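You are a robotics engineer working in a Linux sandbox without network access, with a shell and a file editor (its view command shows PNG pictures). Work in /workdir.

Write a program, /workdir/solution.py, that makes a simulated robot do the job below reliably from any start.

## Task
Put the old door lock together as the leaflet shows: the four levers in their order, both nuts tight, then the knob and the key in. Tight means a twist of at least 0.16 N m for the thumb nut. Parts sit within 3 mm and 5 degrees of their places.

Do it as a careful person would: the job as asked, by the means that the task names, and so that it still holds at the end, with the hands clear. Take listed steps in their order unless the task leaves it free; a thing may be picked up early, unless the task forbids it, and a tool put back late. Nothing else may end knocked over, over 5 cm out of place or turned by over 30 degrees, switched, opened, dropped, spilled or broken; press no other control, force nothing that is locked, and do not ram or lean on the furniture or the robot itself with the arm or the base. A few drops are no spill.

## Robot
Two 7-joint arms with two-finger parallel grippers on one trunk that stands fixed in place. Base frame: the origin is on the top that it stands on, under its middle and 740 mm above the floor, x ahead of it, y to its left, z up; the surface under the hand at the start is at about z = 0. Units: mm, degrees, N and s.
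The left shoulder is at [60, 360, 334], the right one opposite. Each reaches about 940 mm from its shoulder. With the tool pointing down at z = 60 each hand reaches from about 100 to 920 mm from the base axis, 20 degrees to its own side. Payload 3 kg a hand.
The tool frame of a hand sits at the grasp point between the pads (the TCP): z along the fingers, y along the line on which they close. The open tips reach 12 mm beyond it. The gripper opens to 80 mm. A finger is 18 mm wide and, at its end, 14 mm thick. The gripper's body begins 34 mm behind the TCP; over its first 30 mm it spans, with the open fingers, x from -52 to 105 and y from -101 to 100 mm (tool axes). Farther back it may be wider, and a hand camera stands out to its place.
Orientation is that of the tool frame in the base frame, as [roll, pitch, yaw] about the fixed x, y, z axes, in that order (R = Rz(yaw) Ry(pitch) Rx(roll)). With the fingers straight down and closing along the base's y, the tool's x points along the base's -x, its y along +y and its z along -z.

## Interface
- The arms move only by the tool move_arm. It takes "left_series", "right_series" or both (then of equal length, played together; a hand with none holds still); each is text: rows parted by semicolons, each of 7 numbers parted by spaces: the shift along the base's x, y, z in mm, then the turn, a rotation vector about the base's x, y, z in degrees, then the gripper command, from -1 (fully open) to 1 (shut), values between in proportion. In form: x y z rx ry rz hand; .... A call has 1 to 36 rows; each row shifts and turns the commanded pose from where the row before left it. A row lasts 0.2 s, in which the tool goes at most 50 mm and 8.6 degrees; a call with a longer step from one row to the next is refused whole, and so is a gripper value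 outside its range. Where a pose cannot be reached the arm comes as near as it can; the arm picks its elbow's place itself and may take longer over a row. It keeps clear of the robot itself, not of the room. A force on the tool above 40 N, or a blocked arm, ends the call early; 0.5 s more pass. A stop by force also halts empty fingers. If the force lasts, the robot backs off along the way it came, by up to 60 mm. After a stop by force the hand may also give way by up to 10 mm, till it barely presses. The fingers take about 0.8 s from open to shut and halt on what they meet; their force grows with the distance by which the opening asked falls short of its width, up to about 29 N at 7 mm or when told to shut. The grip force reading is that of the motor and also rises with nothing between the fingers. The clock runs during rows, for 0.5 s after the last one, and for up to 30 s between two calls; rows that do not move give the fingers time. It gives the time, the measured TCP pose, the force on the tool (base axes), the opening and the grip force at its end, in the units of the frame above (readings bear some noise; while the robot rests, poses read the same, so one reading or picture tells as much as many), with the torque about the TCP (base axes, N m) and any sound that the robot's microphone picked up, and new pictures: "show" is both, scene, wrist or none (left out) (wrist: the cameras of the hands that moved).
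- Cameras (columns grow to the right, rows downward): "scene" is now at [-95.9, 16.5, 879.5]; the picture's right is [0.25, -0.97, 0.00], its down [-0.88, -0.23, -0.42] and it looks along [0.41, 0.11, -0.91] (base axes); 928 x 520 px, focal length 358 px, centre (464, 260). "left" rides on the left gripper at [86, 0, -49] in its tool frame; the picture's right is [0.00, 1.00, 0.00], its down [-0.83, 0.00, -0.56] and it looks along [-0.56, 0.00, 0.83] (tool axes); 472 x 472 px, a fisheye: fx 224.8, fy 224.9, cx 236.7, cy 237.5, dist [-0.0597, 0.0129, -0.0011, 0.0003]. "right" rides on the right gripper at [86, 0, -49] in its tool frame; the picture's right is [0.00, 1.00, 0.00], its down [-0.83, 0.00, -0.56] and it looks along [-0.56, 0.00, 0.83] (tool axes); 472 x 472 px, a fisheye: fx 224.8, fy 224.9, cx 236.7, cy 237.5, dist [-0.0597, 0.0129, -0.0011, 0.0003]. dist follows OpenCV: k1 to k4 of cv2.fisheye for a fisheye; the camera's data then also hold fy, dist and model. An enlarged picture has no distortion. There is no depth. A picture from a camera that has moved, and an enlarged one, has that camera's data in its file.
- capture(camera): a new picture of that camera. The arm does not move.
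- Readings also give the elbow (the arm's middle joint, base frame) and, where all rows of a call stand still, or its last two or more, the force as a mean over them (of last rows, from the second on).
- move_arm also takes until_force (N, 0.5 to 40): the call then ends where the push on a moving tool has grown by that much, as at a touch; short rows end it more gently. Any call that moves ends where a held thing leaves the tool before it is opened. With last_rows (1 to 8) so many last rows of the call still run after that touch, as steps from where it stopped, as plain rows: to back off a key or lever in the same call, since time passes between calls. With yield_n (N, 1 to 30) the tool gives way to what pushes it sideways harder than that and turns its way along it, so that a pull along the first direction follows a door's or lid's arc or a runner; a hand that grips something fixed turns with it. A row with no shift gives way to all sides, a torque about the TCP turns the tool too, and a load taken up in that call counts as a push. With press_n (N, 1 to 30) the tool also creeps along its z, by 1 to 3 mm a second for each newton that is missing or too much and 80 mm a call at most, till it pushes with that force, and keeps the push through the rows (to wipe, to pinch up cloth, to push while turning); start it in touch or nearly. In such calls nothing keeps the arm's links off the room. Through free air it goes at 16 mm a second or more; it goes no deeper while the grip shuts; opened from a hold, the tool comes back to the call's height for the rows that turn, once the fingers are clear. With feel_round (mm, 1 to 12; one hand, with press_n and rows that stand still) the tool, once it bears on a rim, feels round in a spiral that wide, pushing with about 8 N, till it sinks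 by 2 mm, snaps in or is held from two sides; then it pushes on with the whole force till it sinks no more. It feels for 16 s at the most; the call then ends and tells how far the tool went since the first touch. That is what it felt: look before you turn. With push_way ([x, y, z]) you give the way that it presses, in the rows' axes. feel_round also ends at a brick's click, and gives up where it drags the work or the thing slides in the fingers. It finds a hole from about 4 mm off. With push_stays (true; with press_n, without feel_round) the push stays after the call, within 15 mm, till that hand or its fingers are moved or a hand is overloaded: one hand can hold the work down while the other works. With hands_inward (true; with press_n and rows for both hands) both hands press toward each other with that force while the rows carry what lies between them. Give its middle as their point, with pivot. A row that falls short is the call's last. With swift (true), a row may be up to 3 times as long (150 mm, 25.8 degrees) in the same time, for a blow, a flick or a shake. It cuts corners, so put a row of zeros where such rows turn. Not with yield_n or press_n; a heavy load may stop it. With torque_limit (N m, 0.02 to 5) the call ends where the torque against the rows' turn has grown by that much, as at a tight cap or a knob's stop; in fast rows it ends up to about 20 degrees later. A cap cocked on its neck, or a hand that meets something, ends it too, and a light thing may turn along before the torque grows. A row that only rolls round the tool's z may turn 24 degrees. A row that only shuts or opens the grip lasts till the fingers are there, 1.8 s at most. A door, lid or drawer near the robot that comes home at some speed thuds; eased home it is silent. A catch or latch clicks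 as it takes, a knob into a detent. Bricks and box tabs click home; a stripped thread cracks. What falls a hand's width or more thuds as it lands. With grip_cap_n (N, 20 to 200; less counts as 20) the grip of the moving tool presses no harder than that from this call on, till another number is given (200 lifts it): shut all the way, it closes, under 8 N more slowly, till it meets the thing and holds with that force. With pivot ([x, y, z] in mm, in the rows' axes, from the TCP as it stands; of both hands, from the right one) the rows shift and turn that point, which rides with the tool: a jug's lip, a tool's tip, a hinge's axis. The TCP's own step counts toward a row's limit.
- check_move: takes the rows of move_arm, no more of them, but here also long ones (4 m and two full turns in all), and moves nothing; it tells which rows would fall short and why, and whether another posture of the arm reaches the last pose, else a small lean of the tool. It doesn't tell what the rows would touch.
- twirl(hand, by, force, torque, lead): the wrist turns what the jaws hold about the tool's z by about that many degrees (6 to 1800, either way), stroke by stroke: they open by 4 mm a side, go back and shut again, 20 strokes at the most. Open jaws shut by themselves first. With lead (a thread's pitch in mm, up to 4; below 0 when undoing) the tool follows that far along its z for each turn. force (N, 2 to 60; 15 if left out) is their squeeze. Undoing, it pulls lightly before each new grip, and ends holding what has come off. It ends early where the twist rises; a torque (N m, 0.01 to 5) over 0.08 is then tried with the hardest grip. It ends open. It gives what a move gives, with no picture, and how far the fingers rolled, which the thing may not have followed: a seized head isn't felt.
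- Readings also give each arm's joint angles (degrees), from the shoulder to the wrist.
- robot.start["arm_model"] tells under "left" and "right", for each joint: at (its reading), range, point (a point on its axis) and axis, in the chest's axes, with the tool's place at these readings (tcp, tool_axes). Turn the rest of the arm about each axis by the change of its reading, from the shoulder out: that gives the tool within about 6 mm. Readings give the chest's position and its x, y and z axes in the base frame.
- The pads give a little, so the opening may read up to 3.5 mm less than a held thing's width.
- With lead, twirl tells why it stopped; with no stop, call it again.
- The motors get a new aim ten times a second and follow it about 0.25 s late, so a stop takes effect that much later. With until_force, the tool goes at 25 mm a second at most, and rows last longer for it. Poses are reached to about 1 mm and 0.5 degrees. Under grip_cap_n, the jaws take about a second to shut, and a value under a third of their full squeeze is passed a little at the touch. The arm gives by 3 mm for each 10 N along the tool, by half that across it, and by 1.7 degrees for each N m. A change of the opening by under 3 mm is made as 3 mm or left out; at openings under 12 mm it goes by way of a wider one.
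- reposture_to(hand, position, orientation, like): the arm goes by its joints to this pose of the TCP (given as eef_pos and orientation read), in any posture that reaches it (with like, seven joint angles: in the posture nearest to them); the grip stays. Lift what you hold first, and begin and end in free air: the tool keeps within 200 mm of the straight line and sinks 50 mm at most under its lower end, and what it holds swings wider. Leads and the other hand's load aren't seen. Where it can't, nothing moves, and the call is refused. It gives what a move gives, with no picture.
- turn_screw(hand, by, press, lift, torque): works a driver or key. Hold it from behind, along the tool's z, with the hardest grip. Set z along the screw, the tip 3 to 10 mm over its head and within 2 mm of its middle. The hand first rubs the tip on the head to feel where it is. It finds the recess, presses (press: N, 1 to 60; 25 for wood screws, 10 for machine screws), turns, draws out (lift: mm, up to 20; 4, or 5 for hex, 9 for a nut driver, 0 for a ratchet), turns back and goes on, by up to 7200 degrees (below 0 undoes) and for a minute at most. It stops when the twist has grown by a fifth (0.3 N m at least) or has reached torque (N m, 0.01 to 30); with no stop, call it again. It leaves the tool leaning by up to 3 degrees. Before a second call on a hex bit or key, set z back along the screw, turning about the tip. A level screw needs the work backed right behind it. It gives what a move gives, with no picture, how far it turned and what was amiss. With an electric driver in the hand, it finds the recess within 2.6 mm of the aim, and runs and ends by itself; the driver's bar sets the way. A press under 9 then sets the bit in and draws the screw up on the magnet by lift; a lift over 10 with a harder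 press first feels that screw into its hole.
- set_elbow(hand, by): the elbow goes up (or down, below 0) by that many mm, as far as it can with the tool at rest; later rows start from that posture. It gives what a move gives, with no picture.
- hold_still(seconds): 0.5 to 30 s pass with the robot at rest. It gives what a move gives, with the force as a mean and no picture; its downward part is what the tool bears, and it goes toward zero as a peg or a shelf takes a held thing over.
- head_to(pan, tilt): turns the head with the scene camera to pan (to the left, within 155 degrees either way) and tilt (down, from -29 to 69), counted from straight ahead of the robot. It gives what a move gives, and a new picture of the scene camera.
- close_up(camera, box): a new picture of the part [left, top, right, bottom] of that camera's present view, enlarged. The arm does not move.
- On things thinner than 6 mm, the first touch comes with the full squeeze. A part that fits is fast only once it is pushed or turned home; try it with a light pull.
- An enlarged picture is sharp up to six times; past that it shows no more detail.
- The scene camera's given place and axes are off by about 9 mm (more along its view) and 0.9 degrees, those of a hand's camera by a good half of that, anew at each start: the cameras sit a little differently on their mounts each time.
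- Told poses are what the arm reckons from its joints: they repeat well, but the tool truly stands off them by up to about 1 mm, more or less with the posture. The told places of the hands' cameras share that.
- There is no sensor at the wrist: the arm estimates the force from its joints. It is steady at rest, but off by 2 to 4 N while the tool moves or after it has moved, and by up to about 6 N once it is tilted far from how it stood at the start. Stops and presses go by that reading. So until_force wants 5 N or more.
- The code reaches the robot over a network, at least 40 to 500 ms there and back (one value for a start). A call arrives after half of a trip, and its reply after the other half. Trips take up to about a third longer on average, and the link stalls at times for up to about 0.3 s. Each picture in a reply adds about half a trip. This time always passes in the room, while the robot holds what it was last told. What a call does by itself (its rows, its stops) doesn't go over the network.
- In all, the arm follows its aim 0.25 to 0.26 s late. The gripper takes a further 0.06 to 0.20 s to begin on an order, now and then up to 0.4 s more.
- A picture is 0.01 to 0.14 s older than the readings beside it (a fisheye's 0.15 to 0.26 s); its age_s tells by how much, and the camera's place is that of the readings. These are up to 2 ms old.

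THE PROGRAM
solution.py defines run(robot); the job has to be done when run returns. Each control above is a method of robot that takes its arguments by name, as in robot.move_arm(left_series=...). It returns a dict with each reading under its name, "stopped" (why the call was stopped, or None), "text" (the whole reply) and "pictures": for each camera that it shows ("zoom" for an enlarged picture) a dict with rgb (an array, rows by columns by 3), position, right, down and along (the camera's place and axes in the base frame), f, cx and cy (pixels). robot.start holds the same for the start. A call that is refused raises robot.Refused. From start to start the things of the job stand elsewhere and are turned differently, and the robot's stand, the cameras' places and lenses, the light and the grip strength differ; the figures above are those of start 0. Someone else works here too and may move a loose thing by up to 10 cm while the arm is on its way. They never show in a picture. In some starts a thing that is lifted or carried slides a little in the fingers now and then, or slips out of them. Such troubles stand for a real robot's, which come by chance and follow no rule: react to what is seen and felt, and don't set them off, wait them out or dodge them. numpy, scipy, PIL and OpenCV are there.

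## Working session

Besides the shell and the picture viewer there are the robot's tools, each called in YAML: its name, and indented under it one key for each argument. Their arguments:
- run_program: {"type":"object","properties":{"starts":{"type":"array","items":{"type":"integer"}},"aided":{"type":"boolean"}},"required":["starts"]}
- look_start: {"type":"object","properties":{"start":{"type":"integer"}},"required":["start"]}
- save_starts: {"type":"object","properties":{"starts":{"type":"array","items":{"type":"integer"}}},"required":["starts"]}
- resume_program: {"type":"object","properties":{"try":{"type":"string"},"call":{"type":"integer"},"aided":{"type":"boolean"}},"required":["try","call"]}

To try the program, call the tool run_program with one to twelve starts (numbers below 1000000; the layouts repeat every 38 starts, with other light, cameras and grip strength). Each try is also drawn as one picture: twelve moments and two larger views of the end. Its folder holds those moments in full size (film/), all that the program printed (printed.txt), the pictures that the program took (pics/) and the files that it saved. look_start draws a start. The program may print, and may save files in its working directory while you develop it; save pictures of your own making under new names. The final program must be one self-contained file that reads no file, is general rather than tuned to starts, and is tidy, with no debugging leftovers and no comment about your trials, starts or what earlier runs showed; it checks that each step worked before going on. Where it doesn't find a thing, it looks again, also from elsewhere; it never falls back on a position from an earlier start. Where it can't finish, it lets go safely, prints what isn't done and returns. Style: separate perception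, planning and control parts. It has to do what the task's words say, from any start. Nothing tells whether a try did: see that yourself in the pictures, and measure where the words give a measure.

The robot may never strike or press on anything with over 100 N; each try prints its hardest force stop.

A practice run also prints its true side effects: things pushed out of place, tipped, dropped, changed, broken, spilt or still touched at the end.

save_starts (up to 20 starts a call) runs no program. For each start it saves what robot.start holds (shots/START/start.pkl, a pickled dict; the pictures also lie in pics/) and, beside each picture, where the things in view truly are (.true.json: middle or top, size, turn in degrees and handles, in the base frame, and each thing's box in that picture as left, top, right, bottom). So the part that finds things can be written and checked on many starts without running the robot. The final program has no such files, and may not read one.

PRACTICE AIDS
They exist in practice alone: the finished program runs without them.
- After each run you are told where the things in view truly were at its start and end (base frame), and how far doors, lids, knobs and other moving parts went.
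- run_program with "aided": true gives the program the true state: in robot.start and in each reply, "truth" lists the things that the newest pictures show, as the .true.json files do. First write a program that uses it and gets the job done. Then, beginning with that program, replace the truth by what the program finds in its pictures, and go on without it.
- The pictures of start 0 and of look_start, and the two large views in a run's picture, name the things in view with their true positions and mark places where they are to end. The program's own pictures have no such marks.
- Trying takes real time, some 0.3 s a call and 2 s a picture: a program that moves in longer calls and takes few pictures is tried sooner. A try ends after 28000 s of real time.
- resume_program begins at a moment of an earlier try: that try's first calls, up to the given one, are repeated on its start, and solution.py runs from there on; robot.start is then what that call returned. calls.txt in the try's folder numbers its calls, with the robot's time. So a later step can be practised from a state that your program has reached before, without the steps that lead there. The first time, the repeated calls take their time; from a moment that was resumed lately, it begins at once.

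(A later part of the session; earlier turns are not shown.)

```bash
cd /workdir; cat src/e_plan.py
```

```text
# ---------------------------------------------------------------------------------------------
# Planning
# ---------------------------------------------------------------------------------------------

class Arm:
    """An arm's joints: where they bring the tool, and which angles bring it to a pose."""
    BALL_RADII = np.array([85, 75, 75, 75, 72, 72, 60, 62, 80, 58])
    LEEWAY = np.array([12, 12, 12, 6, 12, 12, 15])

    def __init__(self, model, chest):
        self.zero = np.array(model['at'], float)
        self.low, self.high = (np.array(model['range'], float) + [3, -3]).T
        self.points = carry(chest, np.array(model['point'], float))
        self.axes = unit(np.array(model['axis'], float)) @ chest[:3, :3].T
        self.tool = chest @ posed(model['tcp'], model['tool_axes'])
        self.shoulder = self.points[1]

    def chain(self, postures):
        """For each posture: the tool's pose, a point on each joint's axis, and the axes."""
        angles = np.radians(np.atleast_2d(postures) - self.zero)[..., None, None]
        turn, offset = np.eye(3), np.zeros((len(angles), 3))
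        points, axes = [], []
        for joint, (point, axis) in enumerate(zip(self.points, self.axes)):
            points.append(turn @ point + offset)
            axes.append(turn @ axis + 0 * offset)
            cross = np.cross(np.eye(3), axis)
            turn = turn @ (np.eye(3) + np.sin(angles[:, joint]) * cross
                           + (1 - np.cos(angles[:, joint])) * (cross @ cross))
            offset = points[-1] - turn @ point
        moved = np.tile(np.eye(4), (len(angles), 1, 1))
        moved[:, :3, :3], moved[:, :3, 3] = turn, offset
        return moved @ self.tool, np.stack(points, 1), np.stack(axes, 1)

    def balls(self, postures):
        """The middles of balls that cover the arm from the elbow to the gripper."""
        tools, points, axes = self.chain(postures)
        elbow, wrist = points[:, 3], points[:, 4]
        forearm = [elbow + share * (wrist - elbow) for share in (0, 0.25, 0.5, 0.75)]
        sides = [wrist + 45 * axes[:, 5], wrist - 45 * axes[:, 5]]
        return np.stack(forearm + sides + [carry(tools, -back * Z) for back in (255, 207, 150, 105)], 1)

    def solve(self, goals, postures, rounds=30):
        """Postures near the given ones that reach the goals, and which of them do."""
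        postures = np.clip(np.broadcast_to(postures, (len(goals), 7)), self.low, self.high)
        misses, active = np.full(len(goals), np.inf), np.arange(len(goals))
        for _ in range(rounds):
            if not len(active):
                break
            tools, points, axes = self.chain(postures[active])
            turns = Rotation.from_matrix(goals[active, :3, :3] @ tools[:, :3, :3].transpose(0, 2, 1)).as_rotvec()
            errors = np.hstack([(goals[active, :3, 3] - tools[:, :3, 3]) / 300, turns])
            misses[active] = 300 * norm(errors)
            rates = np.concatenate([np.cross(axes, tools[:, None, :3, 3] - points) / 300, axes], 2)
            wanted = (rates @ errors[..., None])[..., 0]
            free = np.where(wanted > 0, postures[active] < self.high, postures[active] > self.low)
            rates *= np.where(free, 1, 0.1)[..., None]
            weights = np.linalg.solve(rates.transpose(0, 2, 1) @ rates + 1e-3 * np.eye(6), errors[..., None])
            steps = np.degrees(rates @ weights)[..., 0]
            steps *= 25 / np.maximum(np.abs(steps).max(1, keepdims=True), 25)
            postures[active] = np.clip(postures[active] + steps, self.low, self.high)
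            active = active[misses[active] > 0.1]
        return postures, misses < 0.5

    def first_guess(self, goals, swivel):
        """Rough elbow-up postures for the goals, with the elbow swung aside by an angle."""
        wrists = carry(goals, -207 * Z) - self.shoulder
        far = np.clip((norm(wrists[:, :2]) - 300) / 450, 0, 1)[:, None]
        postures = (1 - far) * [0, -12, 0, 160, 0, 25, 0] + far * [0, 55, 0, 70, 0, 55, 0]
        postures[:, 0] = np.sign(self.axes[0, 2]) * np.degrees(np.arctan2(wrists[:, 1], wrists[:, 0])) - swivel
        postures[:, 2] = swivel
        tools, _, axes = self.chain(postures)
        relative = inverse(tools) @ goals
        twist = np.degrees(np.arctan2(relative[:, 1, 0] - relative[:, 0, 1], relative[:, 0, 0] + relative[:, 1, 1]))
        middle = (self.low[6] + self.high[6]) / 2
        postures[:, 6] = (twist * np.sign(np.sum(axes[:, 6] * tools[:, :3, 2], 1)) - middle + 180) % 360 - 180 + middle
        return postures

    def strain(self, postures):
        """How awkward postures are: near the joints' ends, twisted, or with the wrist straight."""
        leeway = np.minimum(postures - self.low, self.high - postures)
        return (soft_step(leeway, self.LEEWAY, 0).sum(1) * 1.5 + soft_step(postures[:, 5], 16, 4) * 1.5
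                + soft_step(postures[:, 3], 55, 20) * 2 + (np.abs(postures[:, 2]) + np.abs(postures[:, 4])) / 100)


class Room:
    """What one arm has to keep clear of: the table and what surrounds it, some things and the other arm."""

    def __init__(self, table, things, other_arm):
        self.points = np.concatenate([carry(thing.pose, thing.shape.cloud) for thing in things])
        self.tree = cKDTree(self.points)
        self.table, self.other_arm = table, other_arm

    def bounds(self, points):
        """How far points stay off the wall behind the table, and off whatever may stand beside the table."""
        (_, wall, right, left), (x, y, z) = self.table, np.moveaxis(points, -1, 0)
        return np.minimum(wall - x, np.maximum(np.minimum(y - right, left - y) + 250, z - 300))

    def margin(self, points, radii=0.0):
        """How far points, or balls, stay off everything; the least along the last axis."""
        middles, sizes = self.other_arm
        free = np.minimum(self.tree.query(points, distance_upper_bound=np.max(radii) + 40)[0], points[..., 2])
        free = np.minimum(free, self.bounds(points))
        for middle, size in zip(middles, sizes):
            free = np.minimum(free, norm(points - middle) - size)
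        return (free - radii).min(-1)

    def gripper_margin(self, tools, openings, stroke):
        margins = np.zeros(len(tools))
        for some in np.array_split(np.arange(len(tools)), len(tools) // 24 + 1) if len(tools) else ():
            middle = tools[some, :3, 3].mean(0)
            distances = norm(self.points - middle) - norm(tools[some, :3, 3] - middle).max()
            lowest = carry(tools[some], lattice((-52, 107), (-101, 101), (-34,)))[..., 2].min()
            near = (distances < 55 + openings[some].max() / 2) | ((distances < 190) & (self.points[:, 2] > lowest - 10))
            margins[some] = gripper_clearance(tools[some], openings[some], self.points[near], stroke)
        return margins


# A hand holding a thing: the tool's pose in the thing's frame, the thing's pose, and the hold before.
Hold = namedtuple('Hold', 'hand grip width cost pose posture before', defaults=(None, None, None))
# Where a held thing goes next: to its 'seat', to the 'table' or into the other 'hand' (which takes it by `then`).
Plan = namedtuple('Plan', 'where hold then', defaults=(None,))

STANDOFF, OVERHANG, STEEPEST = 65.0, 5.0, 62.0
TABLE_SPARE, SEAT_SPARE = 4.0, 1.8
# The robot keeps a gripper this far from the axes of its arms' feet, from this height up.
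FOOT_KEEP_OUT, FOOT_LEVEL = 109.0, 22.0
GRIPPER_OUTLINE = np.concatenate([GRIPPER_BULK, across_gripper(lattice((-9, 9), (FINGER_TIP, -8)), 54, 5)])


def other_hand(hand):
    return HANDS[1 - HANDS.index(hand)]


def is_shallow(thing, hold):
    """Whether only the very tips of the fingers would hold the thing."""
    points = carry(inverse(hold.grip), thing.shape.cloud)
    return gripper_height(thing.pose @ hold.grip, hold.width) > carry(thing.pose @ hold.grip, points[
        np.abs(points[:, 0]) < 9])[:, 2].max() - 2.6


def tips(most):
    """Turns about a thing's x and y axes by up to an angle, the smallest first."""
    return [0 * Z] + [side * angle * axis for angle in range(15, most + 1, 15) for axis in (Y, X) for side in (1, -1)]


def set_over(thing, poses, tip):
    """The poses from which a thing is let down to lie in these poses, if it is tipped about its own axes."""
    tipped = poses @ spin(tip)
    lowest = carry(tipped, thing.shape.corners)[..., 2].min(-1)
    tipped[:, :3, 3] += carry(poses, thing.shape.middle) - carry(tipped, thing.shape.middle)
    tipped[:, 2, 3] = poses[:, 2, 3] - lowest + OVERHANG
    return tipped


def cheapest(holds, count):
    return sorted(holds, key=lambda hold: hold.cost)[:count]


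def unlike(holds):
    """Of holds with the same hand and grip, the cheapest."""
    return list({(hold.hand, hold.grip.tobytes()): hold for hold in cheapest(holds, len(holds))[::-1]}.values())


class Planner:
    def __init__(self, body, scene):
        self.body, self.scene, self.arms = body, scene, body.arms
        self.parks = {hand: self.station(hand, 300, 560, 570) for hand in HANDS}
        self.failures = {hand: [] for hand in HANDS}

    @contextlib.contextmanager
    def attempt(self, hand, tool):
        """Makes a tool pose, and those like it, less welcome if something goes wrong there."""
        try:
            yield
        except Trouble:
            self.failures[hand].append(tool)
            raise

    def station(self, hand, x, aside, z):
        """A tool pose and posture high over the table, from which the camera looks down at it."""
        arm, side = self.arms[hand], np.sign(self.arms[hand].shoulder[1])
        tool = yaw(np.clip(side * (aside - 360) / 12, -15, 15)) @ pitch(198)
        tool[:3, 3] = [x, side * aside, z] - tool[:3, :3] @ self.body.cameras[hand].mount[:3, 3]
        return tool, arm.solve(tool[None], arm.first_guess(tool[None], 0))[0][0]

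    def room(self, hand, without=None, as_it_stands=False):
        """The room of one arm. The other one counts as parked, unless it holds something."""
        other = other_hand(hand)
        posture = self.body.posture(other) if as_it_stands or other in self.body.loads else self.parks[other][1]
        gripper = carry(self.arms[other].chain(posture)[0][0], [(0, -60, -70), (0, 60, -70), (70, 0, -65), (0, 0, -15)])
        balls = (np.concatenate([self.arms[other].balls(posture)[0], gripper]), [*Arm.BALL_RADII, 50, 50, 42, 30])
        return Room(self.scene.table, self.scene.others(without), balls)

    def stances(self, hand, tools, room, shifts=()):
        """For each tool pose a posture that is clear of the room and can shift the tool so; and its cost."""
        arm = self.arms[hand]
        postures, costs = np.zeros((len(tools), 7)), np.full(len(tools), np.inf)
        within = norm(carry(tools, -207 * Z) - arm.shoulder) < 810
        for swivel in (0, 40, -40, 80, -80):
            open_ = np.flatnonzero(within & (costs > 2.5))
            if not len(open_):
                break
            found, reached = arm.solve(tools[open_], arm.first_guess(tools[open_], swivel))
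            open_, found = open_[reached], found[reached]
            cost = self._stance_costs(arm, found, room)
            for by in shifts:
                goals = tools[open_]
                goals[:, :3, 3] += np.broadcast_to(by, (len(tools), 3))[open_]
                shifted, reached = arm.solve(goals, found)
                reached &= np.abs(shifted - found).max(1, initial=0) < 35
                cost = np.where(reached, np.maximum(cost, self._stance_costs(arm, shifted, room)), np.inf)
            better = cost < costs[open_]
            postures[open_[better]], costs[open_[better]] = found[better], cost[better]
        for tool in self.failures[hand]:
            costs += 6 * ((norm(tools[:, :3, 3] - tool[:3, 3]) < 90) & (turn_between(tools, tool) < 25))
        return postures, costs + 5 * soft_step(tools[:, 1, 3] * np.sign(arm.shoulder[1]), -120, -400)

    def _stance_costs(self, arm, postures, room):
        if not len(postures):
            return np.zeros(0)
        margins = room.margin(arm.balls(postures), Arm.BALL_RADII)
        outline = carry(arm.chain(postures)[0], GRIPPER_OUTLINE)
        margins = np.minimum.reduce([margins, room.bounds(outline).min(1) - 10, self.foot_margin(outline)])
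        return np.where(margins > 0, arm.strain(postures) + 2 * soft_step(margins, 30, 0), np.inf)

    def foot_margin(self, points):
        """How far points stay out of the space that the robot keeps round the feet of its arms."""
        x, y, z = np.moveaxis(points, -1, 0)
        return np.min([np.where((z > FOOT_LEVEL) & (z < top), np.hypot(x - x0, y - y0), np.inf).min(-1)
                       for x0, y0, top in (arm.shoulder for arm in self.arms.values())], 0) - FOOT_KEEP_OUT

    def holds(self, thing, poses, offers, spare, keep=400, least=0.4, slant=STEEPEST, lift=STANDOFF):
        """For each pose of a thing, the offered holds that are possible there and can lift it, the cheapest first."""
        results = [[] for _ in poses]
        for hand in HANDS:
            mine = [offer for offer in offers if offer.hand == hand]
            if not mine or not len(poses):
                continue
            room = self.room(hand, thing)
            tools = poses[:, None] @ np.array([offer.grip for offer in mine])
            openings = np.array([offer.width + 2 * spare for offer in mine])
            slants = 180 - lean(tools)
            costs = np.array([offer.cost for offer in mine]) + slants / 15
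            costs[(slants > slant) | (gripper_height(tools, openings) < least - 0.1)] = np.inf
            costs[np.argsort(np.argsort(costs, 1), 1) >= keep] = np.inf
            where, which = np.nonzero(np.isfinite(costs))
            margins = room.gripper_margin(tools[where, which], openings[which], spare + 1.5)
            where, which, margins = where[margins > least], which[margins > least], margins[margins > least]
            tools = tools[where, which]
            postures, strains = self.stances(hand, tools, room, (lift * Z, -STANDOFF * tools[:, :3, 2]))
            costs = costs[where, which] + strains + soft_step(margins, 4, 0) + self._blindness(hand, tools, room)
            for k in np.flatnonzero(np.isfinite(costs)):
                offer = mine[which[k]]
                results[where[k]].append(Hold(hand, offer.grip, offer.width, costs[k], poses[where[k]],
                                              postures[k], offer))
        return [cheapest(holds, keep) for holds in results]

    def _blindness(self, hand, tools, room):
        """A cost for tool poses from which something blocks the camera's sight of what is below the fingers."""
        eye = self.body.cameras[hand].mount[:3, 3]
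        sight = carry(tools, eye + np.linspace(0.2, 0.7, 10)[:, None] * (45 * Z - eye))
        return 2.0 * ((room.tree.query(sight, distance_upper_bound=6)[0] < 6) & (sight[..., 2] > 52)).any(-1)

    @staticmethod
    def offers(thing):
        return [Hold(hand, *grip) for hand in HANDS for grip in thing.kind.grips]

    def odd_offers(self, thing):
        """Unusual holds for a thing in a tight place, bred from random ones for keeping clear of all round it."""
        room, random, grips = self.room(HANDS[0], thing), np.random.default_rng(0), []
        count = 1500 // len(thing.kind.sites)
        for site in thing.kind.sites:
            choices, opening = random.random((40 * count, 5)), site.width + 2 * SEAT_SPARE
            for spread in (0.1, 0.05, 0.02, 0):
                tools, costs = odd_pinches(site, choices)
                placed = thing.pose @ tools
                margins = np.minimum(lean(placed) - 180 + STEEPEST, gripper_height(placed, opening) + 1)
                best = np.argsort(-np.minimum(margins, 1.5), kind='stable')[:6 * count]
                margins = np.minimum.reduce([
                    margins[best], self.foot_margin(carry(placed[best], GRIPPER_OUTLINE)) - 1,
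                    room.gripper_margin(placed[best], np.full(len(best), opening), SEAT_SPARE + 1.5) + 1])
                best = best[np.argsort(-np.minimum(margins, 1.5), kind='stable')[:count]]
                parents = choices[random.choice(best[:count // 4], 5 * count)]
                children = parents + spread * random.normal(size=parents.shape) * [0.5, 0.2, 2, 2, 2]
                choices = np.concatenate([choices[best], np.clip(children, 0, 1)])
            grips += [(tools[k], site.width, costs[k]) for k in best]
        return [Hold(hand, *grip) for grip in thing.kind.fitting(grips) for hand in HANDS]

    def takes(self, thing):
        """The holds by which a lying thing can be taken, and the room that they leave beside it."""
        for offering, lift in ((self.offers, STANDOFF), (self.odd_offers, 2)):
            offers = offering(thing)
            for spare in (TABLE_SPARE, SEAT_SPARE):
                holds = self.holds(thing, thing.pose[None], offers, spare, 4000, lift=lift)[0]
                if holds:
                    return holds[:400], spare
        return [], 0

    def way_up(self, hand, height):
        """The shift that lifts a hand by a height: straight up if it can, or else back along its fingers."""
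        tool, held = self.body.tool(hand), self.body.loads.get(hand, (None,))[0]
        ways = np.array([(1 - share) * height * Z - share * STANDOFF * tool[:3, 2] for share in (0, 0.5, 1)])
        tools = np.array([shift(*way) @ tool for way in ways])
        postures, reached = self.arms[hand].solve(tools, self.body.posture(hand))
        clear = reached & np.isfinite(self._stance_costs(self.arms[hand], postures, self.room(hand, held)))
        return ways[clear.argmax()]

    def table_poses(self, thing, rests, count=5):
        """Poses on a few free places of the table."""
        taken = np.concatenate([carry(other.pose, other.shape.cloud) for other in self.scene.others(thing)]
                               + [self.scene.cluttered])
        places = lattice(np.arange(150, 600, 20), np.arange(-560, 561, 20))
        low, high = np.reshape(self.scene.table, (2, 2)).T
        places = places[np.minimum(places - low, high - places).min(1) > thing.shape.radius + 70]
        free = cKDTree(taken[taken[:, 2] < 150, :2]).query(places)[0] - thing.shape.radius
        costs = norm((places - [400, 0]) * [1, 0.7]) / 100 + 4 * soft_step(free, 70, 10) + np.where(free < 10, np.inf, 0)
        poses = []
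        for _ in range(count):
            best = costs.argmin()
            if np.isfinite(costs[best]):
                poses += [shift(*places[best]) @ yaw(angle) @ shift(*-carry(rest, thing.shape.middle)[:2]) @ rest
                          for rest in rests for angle in range(0, 360, 30)]
            costs[norm(places - places[best]) < 110] = np.inf
        return np.reshape(poses, (-1, 4, 4))

    def plan(self, thing, takes, seats=None, slant=50, least=0.4):
        """Where to bring a thing that is taken by one of the holds: to one of its seats if that can be
        done at once, otherwise to where it can be gripped anew. With no seats it is only laid aside."""
        kind, fitting = thing.kind, []
        if seats is not None:
            direct = sum(self.holds(thing, seats, takes, SEAT_SPARE, 60, least, slant), [])
            if direct:
                return Plan('seat', cheapest(direct, 1)[0])
            fitting = sum(self.holds(thing, seats, self.offers(thing), SEAT_SPARE, 60, slant=slant), [])
        usual = self.table_poses(thing, kind.lies[:1])
        plan = self.stopover(thing, usual, takes, fitting, least, kind.sway)
        if fitting and not plan:
            useful = usual[::5][[bool(ups) for ups in self.holds(thing, usual[::5], fitting, TABLE_SPARE, 5)]]
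            onward = [hold._replace(cost=hold.cost + 4 + abs(tip).sum() / 5) for tip in tips(kind.sway)
                      for holds in self.holds(thing, set_over(thing, useful, tip), self.offers(thing), TABLE_SPARE, 80)
                      for hold in holds]
            wanted = unlike(fitting + onward)
            others = self.table_poses(thing, kind.lies[1:], 2)
            plan = (self.stopover(thing, others, takes, wanted, least, 15) or self.handover(thing, takes, wanted, least)
                    or self.stopover(thing, others, takes, wanted, least, 30))
        plan = plan or self.stopover(thing, self.table_poses(thing, kind.lies, 3), takes, [], least)
        if not plan:
            raise Trouble(f'there is no way to bring the {thing.name} anywhere')
        return plan

    def stopover(self, thing, poses, takes, wanted, least, sway=0):
        """The best of some poses on the table to lay a thing in, and to take it up by a wanted hold, if any."""
        for tip in tips(sway):
            downs = self.holds(thing, set_over(thing, poses, tip), takes, TABLE_SPARE, 5, least)
            possible, downs = [bool(down) for down in downs], [down for down in downs if down]
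            ups = self.holds(thing, poses[possible], wanted, TABLE_SPARE, 5) if wanted else downs
            both = [(down[0].cost + up[0].cost, down[0]) for down, up in zip(downs, ups) if up]
            if both:
                return Plan('table', min(both, key=lambda pair: pair[0])[1])
        return None

    def handover(self, thing, takes, wanted, least):
        """A pose in the air at which the other hand can take the thing over by a wanted hold."""
        pairs = sorted(((give, take) for give in cheapest(takes, 60) for take in wanted if give.hand != take.hand),
                       key=lambda pair: pair[0].cost + pair[1].cost)
        apart = (pair for pair in pairs if self._gap_between(*pair) > 9 + 3 * least)
        turns = Rotation.random(150, random_state=0).as_matrix()
        poses = np.tile(shift(340, 0, 300), (len(turns), 1, 1))
        poses[:, :3, :3] = turns
        poses = poses @ shift(*-thing.shape.middle)
        for give, take in itertools.islice(apart, 8):
            giving, costs = self.stances(give.hand, poses @ give.grip, self.room(give.hand, thing),
                                         [-STANDOFF * (poses @ give.grip)[:, :3, 2]])
            taking, more = self.stances(take.hand, poses @ take.grip, self.room(take.hand, thing),
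                                        [-STANDOFF * (poses @ take.grip)[:, :3, 2]])
            for k in np.argsort(costs + more)[:10]:
                balls = self.arms[give.hand].balls(giving[k])[0], self.arms[take.hand].balls(taking[k])[0]
                gaps = norm(balls[0][:, None] - balls[1]) - Arm.BALL_RADII[:, None] - Arm.BALL_RADII
                if np.isfinite(costs[k] + more[k]) and gaps.min() > 15:
                    return Plan('hand', Hold(give.hand, give.grip, give.width, costs[k], poses[k], giving[k], give),
                                take._replace(pose=poses[k], posture=taking[k]))
        return None

    @staticmethod
    def _gap_between(first, second):
        """How far the grippers of two holds on one thing stay apart."""
        return min(gripper_clearance(one.grip, one.width + 3 * TABLE_SPARE,
                                     carry(two.grip, gripper_points(round(two.width + 3 * TABLE_SPARE))))
                   for one, two in ((first, second), (second, first)))

    def viewpoint(self, target, distance, earlier, slant, hands=HANDS, turned=False, along=None):
        """A hand, tool pose and posture whose camera sees a point from another side than the earlier views;
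        if asked, with the hand turned otherwise, too, or looking about along a line."""
        best = None
        for hand in hands:
            mount, room = self.body.cameras[hand].mount, self.room(hand)
            tools = np.array([yaw(turn) @ pitch(180 + tilt) for turn in range(0, 360, 30)
                              for tilt in (58, 46, 34, 17, 0, -15) for _ in range(3)])
            aims = np.array([roll(up)[:3, 2] for up in (0, 17, 34)] * (len(tools) // 3))
            sights = np.einsum('nij,nj->ni', (tools @ mount)[:, :3, :3], aims)
            tools[:, :3, 3] = target - distance * sights - tools[:, :3, :3] @ mount[:3, 3]
            rays = target - np.linspace(70, distance - 20, 14)[:, None] * sights[:, None]
            swept = carry(tools, gripper_points(FULL_OPENING))
            usable = (room.margin(rays) > 12) & (room.margin(swept) > 25) & (swept[..., 2].min(1) > self.scene.ceiling)
            tools, sights, aims = tools[usable], sights[usable], aims[usable]
            postures, costs = self.stances(hand, tools, room)
            costs += np.abs(np.degrees(np.arccos(np.clip(-sights[:, 2], -1, 1))) - slant) / 15 + 3 * (1 - aims[:, 2])
            costs += norm((postures - self.body.posture(hand)) * [1, 1, 1, 1, 1, 1, 0.5]) / 80
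            if along is not None:
                costs += np.where(np.abs(sights @ along) > 0.5, 6 * (1 - np.abs(sights @ along)), np.inf)
            for view in earlier:
                costs += 6 * soft_step(norm(sights - unit(target - view.eye)), 0.6, 0)
                if turned and view.camera.hand == hand:
                    costs += 8 * soft_step(turn_between(tools, view.tool), 90, 0)
            if len(costs) and np.isfinite(costs.min()) and (best is None or costs.min() < best[0]):
                best = costs.min(), hand, tools[costs.argmin()], postures[costs.argmin()]
        if best is None:
            raise NoWay('no camera can be brought to look there')
        return best[1:]

    def _leeway(self, hand):
        """A function of postures: how far the hand with its load and the arm stay off everything, and how high."""
        held, grip = self.body.loads.get(hand, (None, None))
        arm, room = self.arms[hand], self.room(hand, held, as_it_stands=True)
        points = gripper_points(round(self.body.opening(hand)))
        if held:
            points = np.concatenate([points, carry(inverse(grip), thinned(held.shape.points, 80))])

        def leeway(postures):
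            swept = carry(arm.chain(postures)[0], points)
            return np.column_stack([room.margin(swept), room.margin(arm.balls(postures), Arm.BALL_RADII),
                                    swept[..., 2].min(1)])
        return leeway

    def lookouts_past(self, hold):
        """Tool poses from which the camera sees past a wide thing in the hand to the place that it is brought to."""
        tool = hold.pose @ hold.grip
        ahead = unit(tool[:3, 0] * [1, 1, 0])
        edge = carry(inverse(hold.grip), self.body.loads[hold.hand][0].shape.corners)[:, 0].max()
        tools = np.array([shift(*(up * Z - (edge + more) * ahead)) @ tool for more, up in ((5, 100), (-10, 140), (-40, 170))])
        postures, reached = self.arms[hold.hand].solve(tools, hold.posture)
        return tools[reached & np.all(self._leeway(hold.hand)(postures)[:, :2] > [12, 2], 1)]

    def route(self, hand, goal):
        """Postures that lead an arm, and what it holds, clear of everything to the goal posture."""
        arm, leeway, start = self.arms[hand], self._leeway(hand), self.body.posture(hand)
        ends, at_ends = arm.chain([start, goal])[0], leeway([start, goal])
        if np.any(at_ends[1] < [2, -2, 0]):
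            raise NoWay(f'the {hand} arm would not be clear of everything there')

        def is_clear(first, second):
            """Only near the two ends may the way be as tight as it is at them."""
            postures = np.linspace(first, second, int(np.abs(second - first).max() / 1.5) + 2)[1:]
            tools = arm.chain(postures)[0][:, None]
            away = norm(tools[..., :3, 3] - ends[:, :3, 3]) + turn_between(tools, ends)
            needed = (at_ends - [2, 2, 6] + away[..., None] * [0.08, 0.04, 0.15]).min(1)
            return np.all(leeway(postures) >= np.minimum(needed, [25, 15, self.scene.ceiling]))

        stops = [start, goal, *self._stops(arm, start, goal)]
        queue, done = [(0.0, [0])], set()
        while queue:
            length, path = heapq.heappop(queue)
            if path[-1] in done or (len(path) > 1 and not is_clear(stops[path[-2]], stops[path[-1]])):
                continue
            if path[-1] == 1:
                return [posture for a, b in zip(path, path[1:]) for posture in self._swings(arm, stops[a], stops[b])]
            done.add(path[-1])
            for k in set(range(len(stops))) - done:
                heapq.heappush(queue, (length + 30 + norm(stops[k] - stops[path[-1]]), path + [k]))
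        raise NoWay(f'the {hand} arm has no clear way')

    def _swings(self, arm, start, end):
        """Parts a move of the joints into swings in which the tool keeps near a straight line."""
        way = arm.chain(np.linspace(start, end, 9))[0][:, :3, 3]
        if (np.abs(end - start).max() < 120 and norm(way - np.linspace(way[0], way[-1], 9)).max() < 120
                and way[:, 2].min() > way[[0, -1], 2].min() - 30):
            return [end]
        return self._swings(arm, start, (start + end) / 2) + self._swings(arm, (start + end) / 2, end)

    @staticmethod
    def _stops(arm, start, goal):
        """Postures for a detour: above both ends, and drawn in and up at several bearings."""
        stops = []
        for end in (start, goal):
            tool = arm.chain(end)[0][0]
            ways = [50 * Z, 120 * Z, 220 * Z, (-90, 0, 60), (90, 0, 90), (0, 90, 70), (0, -90, 70), -90 * tool[:3, 2]]
            postures, reached = arm.solve(np.array([shift(*way) @ tool for way in ways]), end)
            stops += list(postures[reached])
        for share, wrist in itertools.product((0, 0.5, 1), (start[6], goal[6])):
            bearing = (1 - share) * (start[0] + start[2]) + share * (goal[0] + goal[2])
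            stops += [np.array([bearing, lean_, 0, bend, 0, 180 + lean_ - bend, wrist])
                      for lean_, bend in ((-15, 130), (-8, 150))]
        return stops
```

```bash
cd /workdir; cat src/c_parts.py; cat why.py; cat off.py
```

```text
FINGER_TIP = 12.0
FULL_OPENING = 80


def across_gripper(profile, half_width, count=2):
    """Points on a piece of the gripper whose outline, seen along the line of closing, is a profile of (x, z)."""
    return np.array([(x, y, z) for x, z in profile for y in np.linspace(-half_width, half_width, count)])


BODY_PROFILE = [(side * x, z) for side in (1, -1) for x, z in ((22, -34), (27, -46), (31, -100))]
BUMP_PROFILE = (-52, -46), (-52, -81), (-26, -46), (-26, -81)
CAMERA_PROFILE = (92, -50), (107, -69), (87, -83), (28, -97), (26, -86), (74, -62)
GRIPPER_BULK = np.concatenate([across_gripper(BODY_PROFILE, 101, 9), across_gripper(BUMP_PROFILE, 18, 3),
                               across_gripper(CAMERA_PROFILE, 21, 3)])
SHUT_PADS = Shape([block(-7.6, 9.8, -6.9, 6.9, -6.5, 8.4, 'black'), block(9.8, 10.2, -8.2, 8.2, -6.5, 8.4, 'black')],
                  spacing=0.8)


@functools.lru_cache(maxsize=None)
def gripper_shape(opening):
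    """The gripper in its tool frame, without its camera."""
    solids = [Solid(across_gripper(BODY_PROFILE, 101), 'white'), Solid(across_gripper(BUMP_PROFILE, 18), 'black')]
    for side in (1, -1):
        inner, outer, root = side * (opening / 2 + np.array([0.3, 15, 27]))
        solids.append(block(-9.3, 9.3, inner, outer, -6.5, FINGER_TIP, 'black'))
        solids.append(Solid(np.concatenate([raised(rectangle(-9.3, 9.3, inner, outer), -6.5),
                                            raised(rectangle(-11, 11, inner, root), -24),
                                            raised(rectangle(-11, 11, inner, root), -34)]), 'white'))
    return Shape(solids, spacing=12)


@functools.lru_cache(maxsize=None)
def gripper_points(opening):
    """Points all over the gripper and its camera."""
    return np.concatenate([thinned(gripper_shape(opening).points, 130), GRIPPER_BULK])


def gripper_clearance(tools, openings, points, stroke=0.0):
    """How near the gripper comes to the points at each tool pose, on its straight way there,
    and while each finger closes by a stroke."""
    x, y, z = np.moveaxis(carry(inverse(tools), points).astype(np.float32), -1, 0)
    beside = np.abs(y) - np.asarray(openings, np.float32)[..., None] / 2
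    flare = np.clip(-6.5 - z, 0, 18)
    fingers = np.maximum.reduce([np.abs(x) - 9.3 - 0.1 * flare, -beside - stroke,
                                 beside - 14.7 - 0.65 * flare, z - FINGER_TIP])
    body = np.maximum.reduce([np.abs(x) - 24 + np.clip(z + 34, -70, 0) / 10, np.abs(y) - 101, z + 34])
    bump = np.maximum.reduce([np.abs(x + 26) - 26, np.abs(y) - 18, z + 46])
    camera = np.maximum.reduce([np.abs(x - 66) - 41, np.abs(y) - 21, z + 50,
                                0.785 * x + 0.62 * z - 41.2, 0.872 * z - 0.489 * x + 88.6])
    return np.minimum(fingers, np.minimum.reduce([body, bump, camera]) - 3).min(-1, initial=50)


def bulk_height(tools):
    """How far the gripper can be lowered from each tool pose till its body or camera comes near the table."""
    return tools[..., 2, 3] + (tools[..., 2, :3] @ GRIPPER_BULK.T).min(-1) - 3


def gripper_height(tools, openings):
    """The same for the whole gripper, with its fingers."""
    up = tools[..., 2, :3]
    fingers = up[..., 2] * FINGER_TIP - 9 * np.abs(up[..., 0]) - np.abs(up[..., 1]) * (openings / 2 + 14.7)
    return np.minimum(tools[..., 2, 3] + fingers, bulk_height(tools))


# A place where a thing can be gripped: the pads close along `across` on a point, which lies an inset from
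# their tips. It may slide by up to a vector; a round one can be gripped from every `turn` degrees.
Site = namedtuple('Site', 'point across width insets cost slide turn', defaults=(0.0, (0, 0, 0), 180))


def pinch(site, turn, tilt, aside, inset):
    """The tool pose on a site, turned round it, tilted about the line of closing, and off the pads' middle."""
    along = -Z if abs(site.across[2]) < 0.5 else Y
    frame = shift(*site.point)
    frame[:3, :3] = np.column_stack([np.cross(site.across, along), site.across, along])
    return frame @ yaw(turn) @ pitch(tilt) @ shift(aside, 0, inset - FINGER_TIP)


def plain_pinches(site):
    """Grips (tool pose, width, cost) in even steps all round a site."""
    for turn, tilt in itertools.product(range(0, 360, site.turn), range(0, 360, 15)):
        for rank, inset in enumerate(site.insets):
            aside = 6 * np.clip(((tilt + 45) % 90 - 45) / 25, -1, 1) * (inset < 3)
            yield pinch(site, turn, tilt, aside, inset), site.width, site.cost + rank / 2 + abs(aside) / 12


def odd_pinches(site, choices):
    """Tool poses between those steps and nearer to the rim of the pads, and their costs.
    Each is chosen by five numbers between 0 and 1."""
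    turn, tilt, aside, inset, slide = choices.T
    turn = 360 * turn if site.turn < 180 else 180 * np.round(turn)
    aside, inset = 13 * aside - 6.5, min(*site.insets, 2) + inset * (max(site.insets) + 1)
    by = np.outer(2 * slide - 1, site.slide)
    return (shift(*by.T) @ pinch(site, turn, 360 * tilt, aside, inset),
            site.cost + norm(by) / 20 + 2 * soft_step(np.minimum(9 - np.abs(aside), inset), 5, 1))


def resting(shape, down):
    """The pose in which a shape lies on the plane z = 0, with one of its directions pointing down."""
    axis = np.cross(down, -Z)
    return grounded(shape, spin((unit(axis) if norm(axis) > 1e-6 else X) * np.degrees(np.arccos(-down[2]))))


def grounded(shape, pose):
    return shift(z=-carry(pose, shape.corners)[:, 2].min()) @ pose


class Kind:
    """A kind of thing: its shape, the poses that leave it the same (twins), the ways in which it can
    lie (rests, the usual one first; lies, those that need no holder), how far it may be tipped and
    still falls back into the usual one (sway), its usual height and its sites."""

    def __init__(self, shape, twins=(), sides=(), leans=(), sway=0, height=0.0, sites=(), topples=False):
        self.shape, self.sway, self.height, self.sites, self.loose = shape, sway, height, sites, bool(sites)
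        self.twins = np.array([np.eye(4), *twins])
        self.period = 360 // int(np.sum(lean(self.twins) < 1))
        self.rests = [grounded(shape, np.eye(4))] + [resting(shape, down) for down in sides]
        self.lies = self.rests[1:] if topples else self.rests
        self.leans = [grounded(shape, pitch(angle)) for angle in leans]
        self.slack = (5, 5, 5, 12, 12, 10) if self.loose else (10, 10, 1, 0.3, 0.3, 5)

    def grips(self):
        return self.fitting(grip for site in self.sites for grip in plain_pinches(site))

    def tumbles(self):
        """Poses on the plane z = 0 with each side down in turn; of those that look the same, one."""
        downs = []
        for k in range(70):
            height, angle = (2 * k + 1) / 70 - 1, 2.4 * k
            down = np.array([np.cos(angle), np.sin(angle), 0]) * np.sqrt(1 - height ** 2) + height * Z
            if (len(self.rests) > 1 or self.leans or height < -0.6) and all(norm(self.twins[1:, :3, :3] @ down - other).min(initial=2) > 0.25 for other in downs):
                downs.append(down)
        return np.array([resting(self.shape, down) for down in downs])

    def fitting(self, grips):
        """Those of the grips in which the gripper is clear of the thing itself."""
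        points = thinned(self.shape.cloud, 1500)
        return [(tool, width, cost) for tool, width, cost in grips if gripper_clearance(tool, width + 3, points) > 0.5]

    def rested(self, pose, tolerance=2.0):
        """The pose made to lie flat on the table or at the usual height, if it all but does."""
        for rest, twin, height in itertools.product(self.rests, self.twins, (0, self.height)):
            flat = yaw(heading(pose @ inverse(rest @ twin))) @ shift(z=height) @ rest @ twin
            flat[:2, 3] += (carry(pose, self.shape.middle) - carry(flat, self.shape.middle))[:2]
            if norm(carry(flat, self.shape.corners) - carry(pose, self.shape.corners)).max() < tolerance:
                return flat
        return pose


class Thing:
    """A thing on the table or in a hand; its pose is None while it is not known."""

    def __init__(self, name, kind):
        self.name, self.kind, self.shape = name, kind, kind.shape
        self.pose, self.inspected, self.fallen = None, False, False

    @property
    def middle(self):
        return carry(self.pose, self.shape.middle)

    @property
    def corners(self):
        return carry(self.pose, self.shape.corners)


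# The lock, in the frame of its case: z = 0 is the case's underside and the bolts shoot toward -x.
FLOOR, RIM, COVER_TOP, STUD_TOP = 4.0, 22.0, 25.0, 37.0
PIVOT, KEY_WAY, KNOB_WAY, STUDS = (0, -22), (-28, 5), (40, 0), ((-58, 5.5), (56, -34))
LATCH_WAY = 28.1
BOLT_PLATE, LEVER_PLATE = 3.0, 2.5
JIG_HEIGHT = 12.0
THREAD_PITCH = 1.0


def pin(x, y, radius, z0, z1, material='steel'):
    return lathed(x, y, [(radius, z0), (radius, z1 - 1.1), (radius - 1.1, z1)], material, 16)


def case_kind():
    walls = [(-75, 75, -52.5, -49), (-75, 75, 49, 52.5), (71.5, 75, -49, 49),
             (-75, -71.5, -49, -36), (-75, -71.5, -8, 19), (-75, -71.5, 37, 49)]
    solids = [block(-75, 75, -52.5, 52.5, 0, FLOOR, 'iron')] + [block(*wall, 0, RIM, 'iron') for wall in walls]
    solids += [prism(circle(*KNOB_WAY, 12.2), FLOOR, 7.4, 'iron'), prism(circle(*KEY_WAY, 6.6), FLOOR, 9.3, 'brass'),
               pin(*PIVOT, 3, FLOOR, 21.4), pin(16, 20.9, 2.5, FLOOR, 15.1), pin(16, 35.3, 2.5, FLOOR, 15.1)]
    for x, y in STUDS:
        solids += [prism(circle(x, y, 4, 16), FLOOR, RIM, 'iron'), pin(x, y, 2.55, RIM, STUD_TOP)]
    holes = [(circle(*KNOB_WAY, 10), 7.4, 1), (circle(*KEY_WAY, 4.7), 9.3, 1)]
    return Kind(Shape(solids, holes), height=JIG_HEIGHT)


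def jig_kind():
    solids = [block(-99.4, 99.4, -76.8, 76.8, -JIG_HEIGHT, 0, 'wood')]
    for side in (1, -1):
        solids.append(block(-50, 50, side * 53.8, side * 66.4, 0, 9, 'wood'))
        solids += [block(end * 76, end * 89, side * 40.3, side * 66.3, 0, 9, 'wood') for end in (1, -1)]
    return Kind(Shape(solids, spacing=3))


def dead_bolt_kind():
    shape = Shape([block(-50, -14, -13, 13, 0, 11.3, 'brass'), block(-14, 50, -13, 13, 0, 2.9, 'brass'),
                   pin(2, 0, 2.5, 2.9, 16.3)], [(rectangle(33, 42.9, -3.5, 3.5), 2.9, 1),
                                                (rectangle(33, 42.9, -3.5, 3.5), 0, -1)], 1.5)
    sites = [Site((2, 0, 10.5), Y, 5, (6,)), Site((2, 0, 11), Y, 5, (5,), 2, turn=45),
             Site((-23, 0, 5.7), Y, 26, (4, 1.5), 0.2, (6, 0, 2)), Site((-40, 0, 5.7), Y, 26, (4, 1.5), 1, (7, 0, -2)),
             Site((-47.5, 0, 8.6), Y, 26, (2.2,), 3), Site((-32, 0, 7), X, 36, (4,), 2, (0, 9, 0)),
             Site((-26, 0, 5.65), Z, 11.3, (9,), 0.5, (9, 0, 0))]
    return Kind(shape, sides=(Y, -Y, Z), sites=sites, leans=(-20, -10, 10, 20), sway=15)


def lever_kind(material, gate):
    half = [(-23.3, 3.3), (gate - 1.9, 3.3), (gate - 1.9, 5.7), (gate + 1.9, 5.7), (gate + 1.9, 3.3), (-10.6, 3.3)]
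    window = [(x, -y) for x, y in half] + half[::-1]
    holes = [(outline, z, facing) for outline in (window, circle(19, 0, 3.45, 16))
             for z, facing in ((LEVER_PLATE, 1), (0, -1))]
    shape = Shape([prism(rounded(-29, 29, -10, 10, 5.4), 0, LEVER_PLATE, material)], holes, 1.5)
    sites = [Site((x, 0, LEVER_PLATE / 2), Y, 20, insets, cost + abs(x - 3) / 10, (abs(x) / 1.5, 0, 0))
             for x in (0, 3, 6.5, -5, 13, -13) for insets, cost in (((4, 2.9), 0), ((0.6,), 5))]
    sites.append(Site((0, 0, LEVER_PLATE / 2), X, 58, (2.9, 0.6), 6))
    return Kind(shape, [shift(z=LEVER_PLATE) @ roll(180)], sites=sites, leans=(-15, 15), height=15)


def follower_kind():
    square = rectangle(-4.13, 4.13, -4.13, 4.13)
    shape = Shape([lathed(0, 0, [(9.05, 0), (9.05, 18.8), (7.55, 20.3)], 'brass', 32),
                   block(-3.1, 3.1, -21.9, 21.9, 4.9, 9.7, 'brass')], [(square, 20.3, 1), (square, 0, -1)], 1.2)
    sites = [Site((0, 0, 12), X, 18.1, (6.5,), 0, (0, 0, 4)), Site((0, 0, 15), X, 18.1, (3.5,), 0.7, turn=30),
             Site((0, 0, 10.15), Z, 20.3, (6.5,), 1)]
    sites += [Site((0, 0, 7.3), yaw(angle)[:3, 1], 44, (3, 1.2), 2 + abs(angle) / 10) for angle in range(-16, 17, 4)]
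    return Kind(shape, [yaw(180)], (X, Z), sway=15, sites=sites)


def latch_kind():
    head = [(-71.5, -8), (-38.6, -8), (-38.6, 7.7), (-59.4, 7.7)]
    shape = Shape([prism(np.array(head), 0, 11.7, 'brass'), block(-38.6, 71.5, -3.75, 3.75, 0, 7.6, 'steel'),
                   block(64.3, 71.5, -15.7, -3.75, 0, 11.8, 'steel')], spacing=1.5)
    sites = [Site((x, 0, 3.8), across, 7.5, (2.5, 1), abs(x + 8) / 30, (9, 0, 0))
             for x in (-26, -12, 6, 18, 34, 50) for across in (Y, Z)]
    sites += [Site((-49, 0, 5.85), Y, 15.7, (4, 1.5), 1.5, (7, 0, 0)), Site((-50, 0, 5.85), Z, 11.7, (5,), 1.5),
              Site((67.9, -11, 7), X, 7.2, (4,), 4)]
    return Kind(shape, sides=(Y, -Y, Z), sites=sites, leans=(-9, 9))


def cover_kind():
    x, y = KEY_WAY
    keyhole = [*circle(x, y, 3.94, 12)[np.r_[8:12, 0:5]], (x - 3.3, y + 2.15), (x - 13.5, y + 2.15),
               (x - 13.5, y - 2.15), (x - 3.3, y - 2.15)]
    holes = [(circle(*KNOB_WAY, 9.6), 6.5, 1), (keyhole, 3, 1)] + [(circle(*at, 3.1, 12), 3, 1) for at in STUDS]
    shape = Shape([block(-75, 75, -52.5, 52.5, 0, 3, 'iron'), block(-6.8, 6.8, -28, 28, 3, 18, 'iron'),
                   lathed(*KNOB_WAY, [(18.6, 3), (18.6, 5.5), (17.6, 6.5)], 'brass', 32)], holes)
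    return Kind(shape, sites=[Site((0, 0, 13), X, 13.6, (5, 2.5), 0, (0, 22, 0)), Site((0, 0, 13), Y, 56, (5, 2.5), 2)])


def nut_kind():
    holes = [(circle(0, 0, 2.85, 16), 15, 1), (circle(0, 0, 3.6, 16), 0, -1)]
    shape = Shape([prism(circle(0, 0, 12.3, 32), 4, 15, 'brass'), prism(circle(0, 0, 7), 0, 4, 'brass')], holes, 1.2)
    return Kind(shape, [yaw(angle) for angle in range(30, 360, 30)], (X, Z), sway=15,
                sites=[Site((0, 0, 9.5), X, 24.6, (4.3,), 0, (0, 0, 3.5), 30), Site((0, 0, 5.5), X, 24.6, (4,), 4, turn=90)])


SPINDLE = Shape([block(-3.7, 3.7, -3.7, 3.7, 0, 19, 'mirror')], spacing=0.6)


def knob_kind():
    angles = np.radians(np.arange(-75, 76, 15))
    head = np.column_stack([24.5 * np.cos(angles) ** 0.78,
                            52.05 + 12.7 * np.sign(angles) * np.abs(np.sin(angles)) ** 0.78])
    shape = Shape([*SPINDLE.solids,
                   lathed(0, 0, [(11.85, 19), (11.85, 22.2), (8.9, 27.7)], 'brass'),
                   prism(circle(0, 0, 8.9), 27.7, 45, 'brass'), lathed(0, 0, head, 'white', 32)], spacing=1.5)
    return Kind(shape, [yaw(90), yaw(180), yaw(270)], (unit(np.array([1, 0, -0.42])), Z),
                sites=[Site((0, 0, 52), X, 49, (8,), turn=15)])


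KEY_IN_BLOCK = shift(48, 0, 5)
KEY_BIT = Shape([block(-12.5, -3, -1.3, 1.3, 5, 19.5, 'mirror')], spacing=1.0)


def key_kind():
    angles = np.linspace(0, 2 * np.pi, 15)[:, None]
    outward, sideways = circle(10.45, 0, 2.72, 6).T
    ring = np.stack([outward * np.cos(angles), sideways + 0 * angles, 62.5 + outward * np.sin(angles)], -1)
    solids = [prism(circle(0, 0, 3.2, 16), 0, 51, 'mirror'), *KEY_BIT.solids]
    solids += [Solid(ring[k:k + 2].reshape(-1, 3), 'mirror') for k in range(len(ring) - 1)]
    sites = [Site((0, 0, 62.5), Y, 4.7, (8, 4)), Site((0, 0, 62.5), X, 26, (6, 1.5), 3),
             Site((0, 0, 30.5), X, 6.4, (2.2,), 2), Site((0, 0, 40), X, 6.4, (2.2,), 2.5)]
    return Kind(Shape(solids, spacing=1.2), sides=(Y, -Y), height=KEY_IN_BLOCK[2, 3], sites=sites, topples=True)


def socket_shape():
    """The follower's top, as it shows through the cover."""
    square = rectangle(-4.13, 4.13, -4.13, 4.13)
    return Shape([prism(circle(0, 0, 7.55), 20.2, 20.3, 'brass')], [(square, 20.3, 1)], 0.6)


def board_kind():
    rails = [block(-135, 135, y - 3, y + 3, 8, 15, 'wood') for y in (20, -20)]
    return Kind(Shape([block(-150, 150, -60, 60, 0, 8, 'wood')] + rails, spacing=3), [yaw(180)])


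def key_block_kind():
    return Kind(Shape([block(-80, 80, -30, 30, 0, 25, 'wood'), prism(circle(-40, 0, 5.3, 16), 24, 25.25, 'hole')]))


LEAFLET_FACE = shift(y=-96) @ roll(np.degrees(np.arctan2(265, 96 + 38)))


def leaflet_kind():
    """The tent that the leaflet forms, with a margin."""
    outline = (-104, 0), (102, 0), (32, 270), (44, 270)
    return Kind(Shape([Solid([(x, y, z) for x in (-218, 218) for y, z in outline], 'paper')], spacing=8))


def trunk_kind(shoulders):
    """The robot's own fixed parts: the feet of its arms and the mast of its head."""
    solids = [prism(circle(0, 0, 58), 0, 25, 'iron'),
              Solid(np.concatenate([raised(circle(0, 0, 34, 8), 0), raised(circle(-40, 0, 34, 8), 800)]), 'iron')]
    for x, y, z in shoulders:
        solids += [prism(np.concatenate([circle(x, y, 78), circle(x - 70, y, 85)]), 0, 140, 'white'),
                   prism(circle(x, y, 68), 140, z, 'white'),
                   lathed(x, y, [(70, z - 100), (120, z - 40), (120, z + 40), (70, z + 90)], 'white')]
    return Kind(Shape(solids, spacing=10))


import sys; sys.path.insert(0,'/workdir')
from off import *
from off import _f
def why(job,name):
    P=job.planner; S=job.scene; th=S[name]; print(name,_f(th.pose))
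    for hand in HANDS:
        mine=[o for o in P.offers(th) if o.hand==hand]; sp=SEAT_SPARE
        tools=th.pose@np.array([o.grip for o in mine]); op=np.array([o.width+2*sp for o in mine]); sl=180-lean(tools)
        ok=(sl<62)&(gripper_height(tools,op)>0.3); room=P.room(hand,th)
        tools=tools[ok]; op=op[ok]; m=room.gripper_margin(tools,op,sp+1.5); block={}
        for o in S.others(th):
            mo=gripper_clearance(tools,op,carry(o.pose,thinned(o.shape.cloud,3000)),sp+1.5)
            if (mo<0.4).any(): block[o.name]=int((mo<0.4).sum())
        t2=tools[m>0.4]; n3=np.isfinite(P.stances(hand,t2,room,(STANDOFF*Z,-STANDOFF*t2[:,:3,2]))[1]).sum() if len(t2) else 0
        print(hand,'low ok',ok.sum(),'best margin %.1f'%m.max(initial=-99),block,'clear',len(t2),'final',n3)
if __name__=='__main__':
    job=offline(sys.argv[1],int(sys.argv[2])); why(job,sys.argv[3])
    for n in sys.argv[4:]: print(n,_f(job.scene[n].pose))
# offline job from a saved state: from off import *; job=offline('016',119)
from dv import *
exec(compile(source(),'sol','exec'))
def _f(a):
    if isinstance(a, np.ndarray) and a.shape == (4, 4):
        e = Rotation.from_matrix(a[:3, :3]).as_euler('xyz', degrees=True)
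        return '<%.1f %.1f %.1f | %.1f %.1f %.1f>' % (*a[:3, 3], *e)
    if isinstance(a, (float, np.floating)): return '%.2f' % a
    return str(a)
def log(*a): print(*map(_f,a))
def mark(*a): pass
def watch(*a): pass
def rundir(run): return run if run.startswith('runs') else 'runs/'+run if os.path.isdir('runs/'+run) else sorted(glob.glob('runs/'+run+'*'))[0]
def apply(job,st):
    b,s=job.body,job.scene
    b.state={**b.state,**st['state']}
    for n,p in st['poses'].items():
        if n in s.things: s[n].pose=p; s[n].inspected=st['inspected'][n]; s[n].fallen=n in st.get('fallen',())
    for h,c in st['corr'].items(): b.cameras[h].correction=c
    s.lock=[s[n] for n in st['lock']]; s.table=st['table']
    b.loads={h:(s[n],g) for h,(n,g) in st['loads'].items()}; b.commands=st['commands']; b.gaps=st['gaps']
    job.to_do=[t for t in STEPS if t.name in st['to_do']]
def offline(run,call=None,view=None):
    run=rundir(run)
    class R: start=pickle.load(open(run+'/start.pkl','rb'))
    job=Job(R); job.dir=run
    if call is not None: apply(job,pickle.load(open(sorted(glob.glob(run+'/state_%03d_*'%call))[0],'rb')))
    if view is not None: apply(job,pickle.load(open('%s/v/%03d.pkl'%(run,view),'rb'))['before'])
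    return job
def view(job,k):
    d=pickle.load(open('%s/v/%03d.pkl'%(job.dir,k),'rb')); p=dict(d['pic']); p['rgb']=np.array(Image.open('%s/v/%03d.png'%(job.dir,k)).convert('RGB'))
    v=View(p,job.body.cameras[d['hand']],d['tool'],d['opening']); v.name='v%d %s'%(k,d['hand'][0]); v.d=d; return v
```

```bash
cd /workdir; ls runs/040_start4/state_* | tail -5; ls runs/040_start9/state_* | tail -3; cat tr.py; python3 tr.py 040_start4 key 700 830 | head -30; cat sv.py
```

```text
runs/040_start4/state_617_dropped.pkl
runs/040_start4/state_651_hover_knob.pkl
runs/040_start4/state_656_key.pkl
runs/040_start4/state_676_dropped.pkl
runs/040_start4/state_828_end.pkl
runs/040_start9/state_694_key.pkl
runs/040_start9/state_714_dropped.pkl
runs/040_start9/state_749_end.pkl
# tr.py RUN name from to: truth vs belief of a thing for each view
from off import *
from off import _f
run=rundir(sys.argv[1]); name=sys.argv[2]
S=Scene([(60,360,334),(60,-360,334)])
key={'first nut':'nut','second nut':'nut','follower':'follower','knob':'door knob','key':'door key','latch':'latch','cover':'cover','dead bolt':'dead bolt','case':'case'}.get(name,name.split()[0]+' lock lever')
for k in range(int(sys.argv[3]),int(sys.argv[4])+1):
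    d=pickle.load(open('%s/v/%03d.pkl'%(run,k),'rb'))
    f='%s/v/%03d.after'%(run,k); st=pickle.load(open(f,'rb')) if os.path.exists(f) else d['before']
    p=st['poses'][name]; ts=[t for t in d['truth'] or [] if key in t['name']]
    mid=carry(p,S[name].shape.middle) if p is not None else np.zeros(3)
    t=min(ts,key=lambda t:norm(np.array(t['centre'])-mid)) if ts else None
    print(k,d['hand'][0],d['before']['calls'],'tool',_f(d['tool']),'bel',mid.round(1),'%.1f l%.1f'%(heading(p),lean(p)) if p is not None else '', 'true',(t['centre'],t['yaw'],t['tilt']) if t else None)
# sv.py run 0-5,9 cols scale [plain | names,…]: overlays of the scene as known just after each view
from off import *
job=offline(sys.argv[1]); S=job.scene; run=job.dir
def after(k):
    f='%s/v/%03d.after'%(run,k)
    return pickle.load(open(f if os.path.exists(f) else sorted(glob.glob(run+'/state_*'))[-1],'rb'))
ks=[k for r in sys.argv[2].split(',') for k in range(int(r.split('-')[0]),int(r.split('-')[-1])+1)]
ims=[]; sc=float(sys.argv[4]); only=sys.argv[5].split(',') if len(sys.argv)>5 else None
for k in ks:
    apply(job,after(k)); v=view(job,k)
    ims.append(overlay(v,[(t.shape,t.pose) for t in S.others(S['robot'],S['jig']) if only is None or t.name in only],sc))
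mont(ims,'/tmp/a.png',int(sys.argv[3]),1)Traceback (most recent call last):
  File "/workdir/tr.py", line 8, in <module>
    d=pickle.load(open('%s/v/%03d.pkl'%(run,k),'rb'))
                  ~~~~^^^^^^^^^^^^^^^^^^^^^^^^^^^^^^
FileNotFoundError: [Errno 2] No such file or directory: 'runs/040_start4/v/700.pkl'
```

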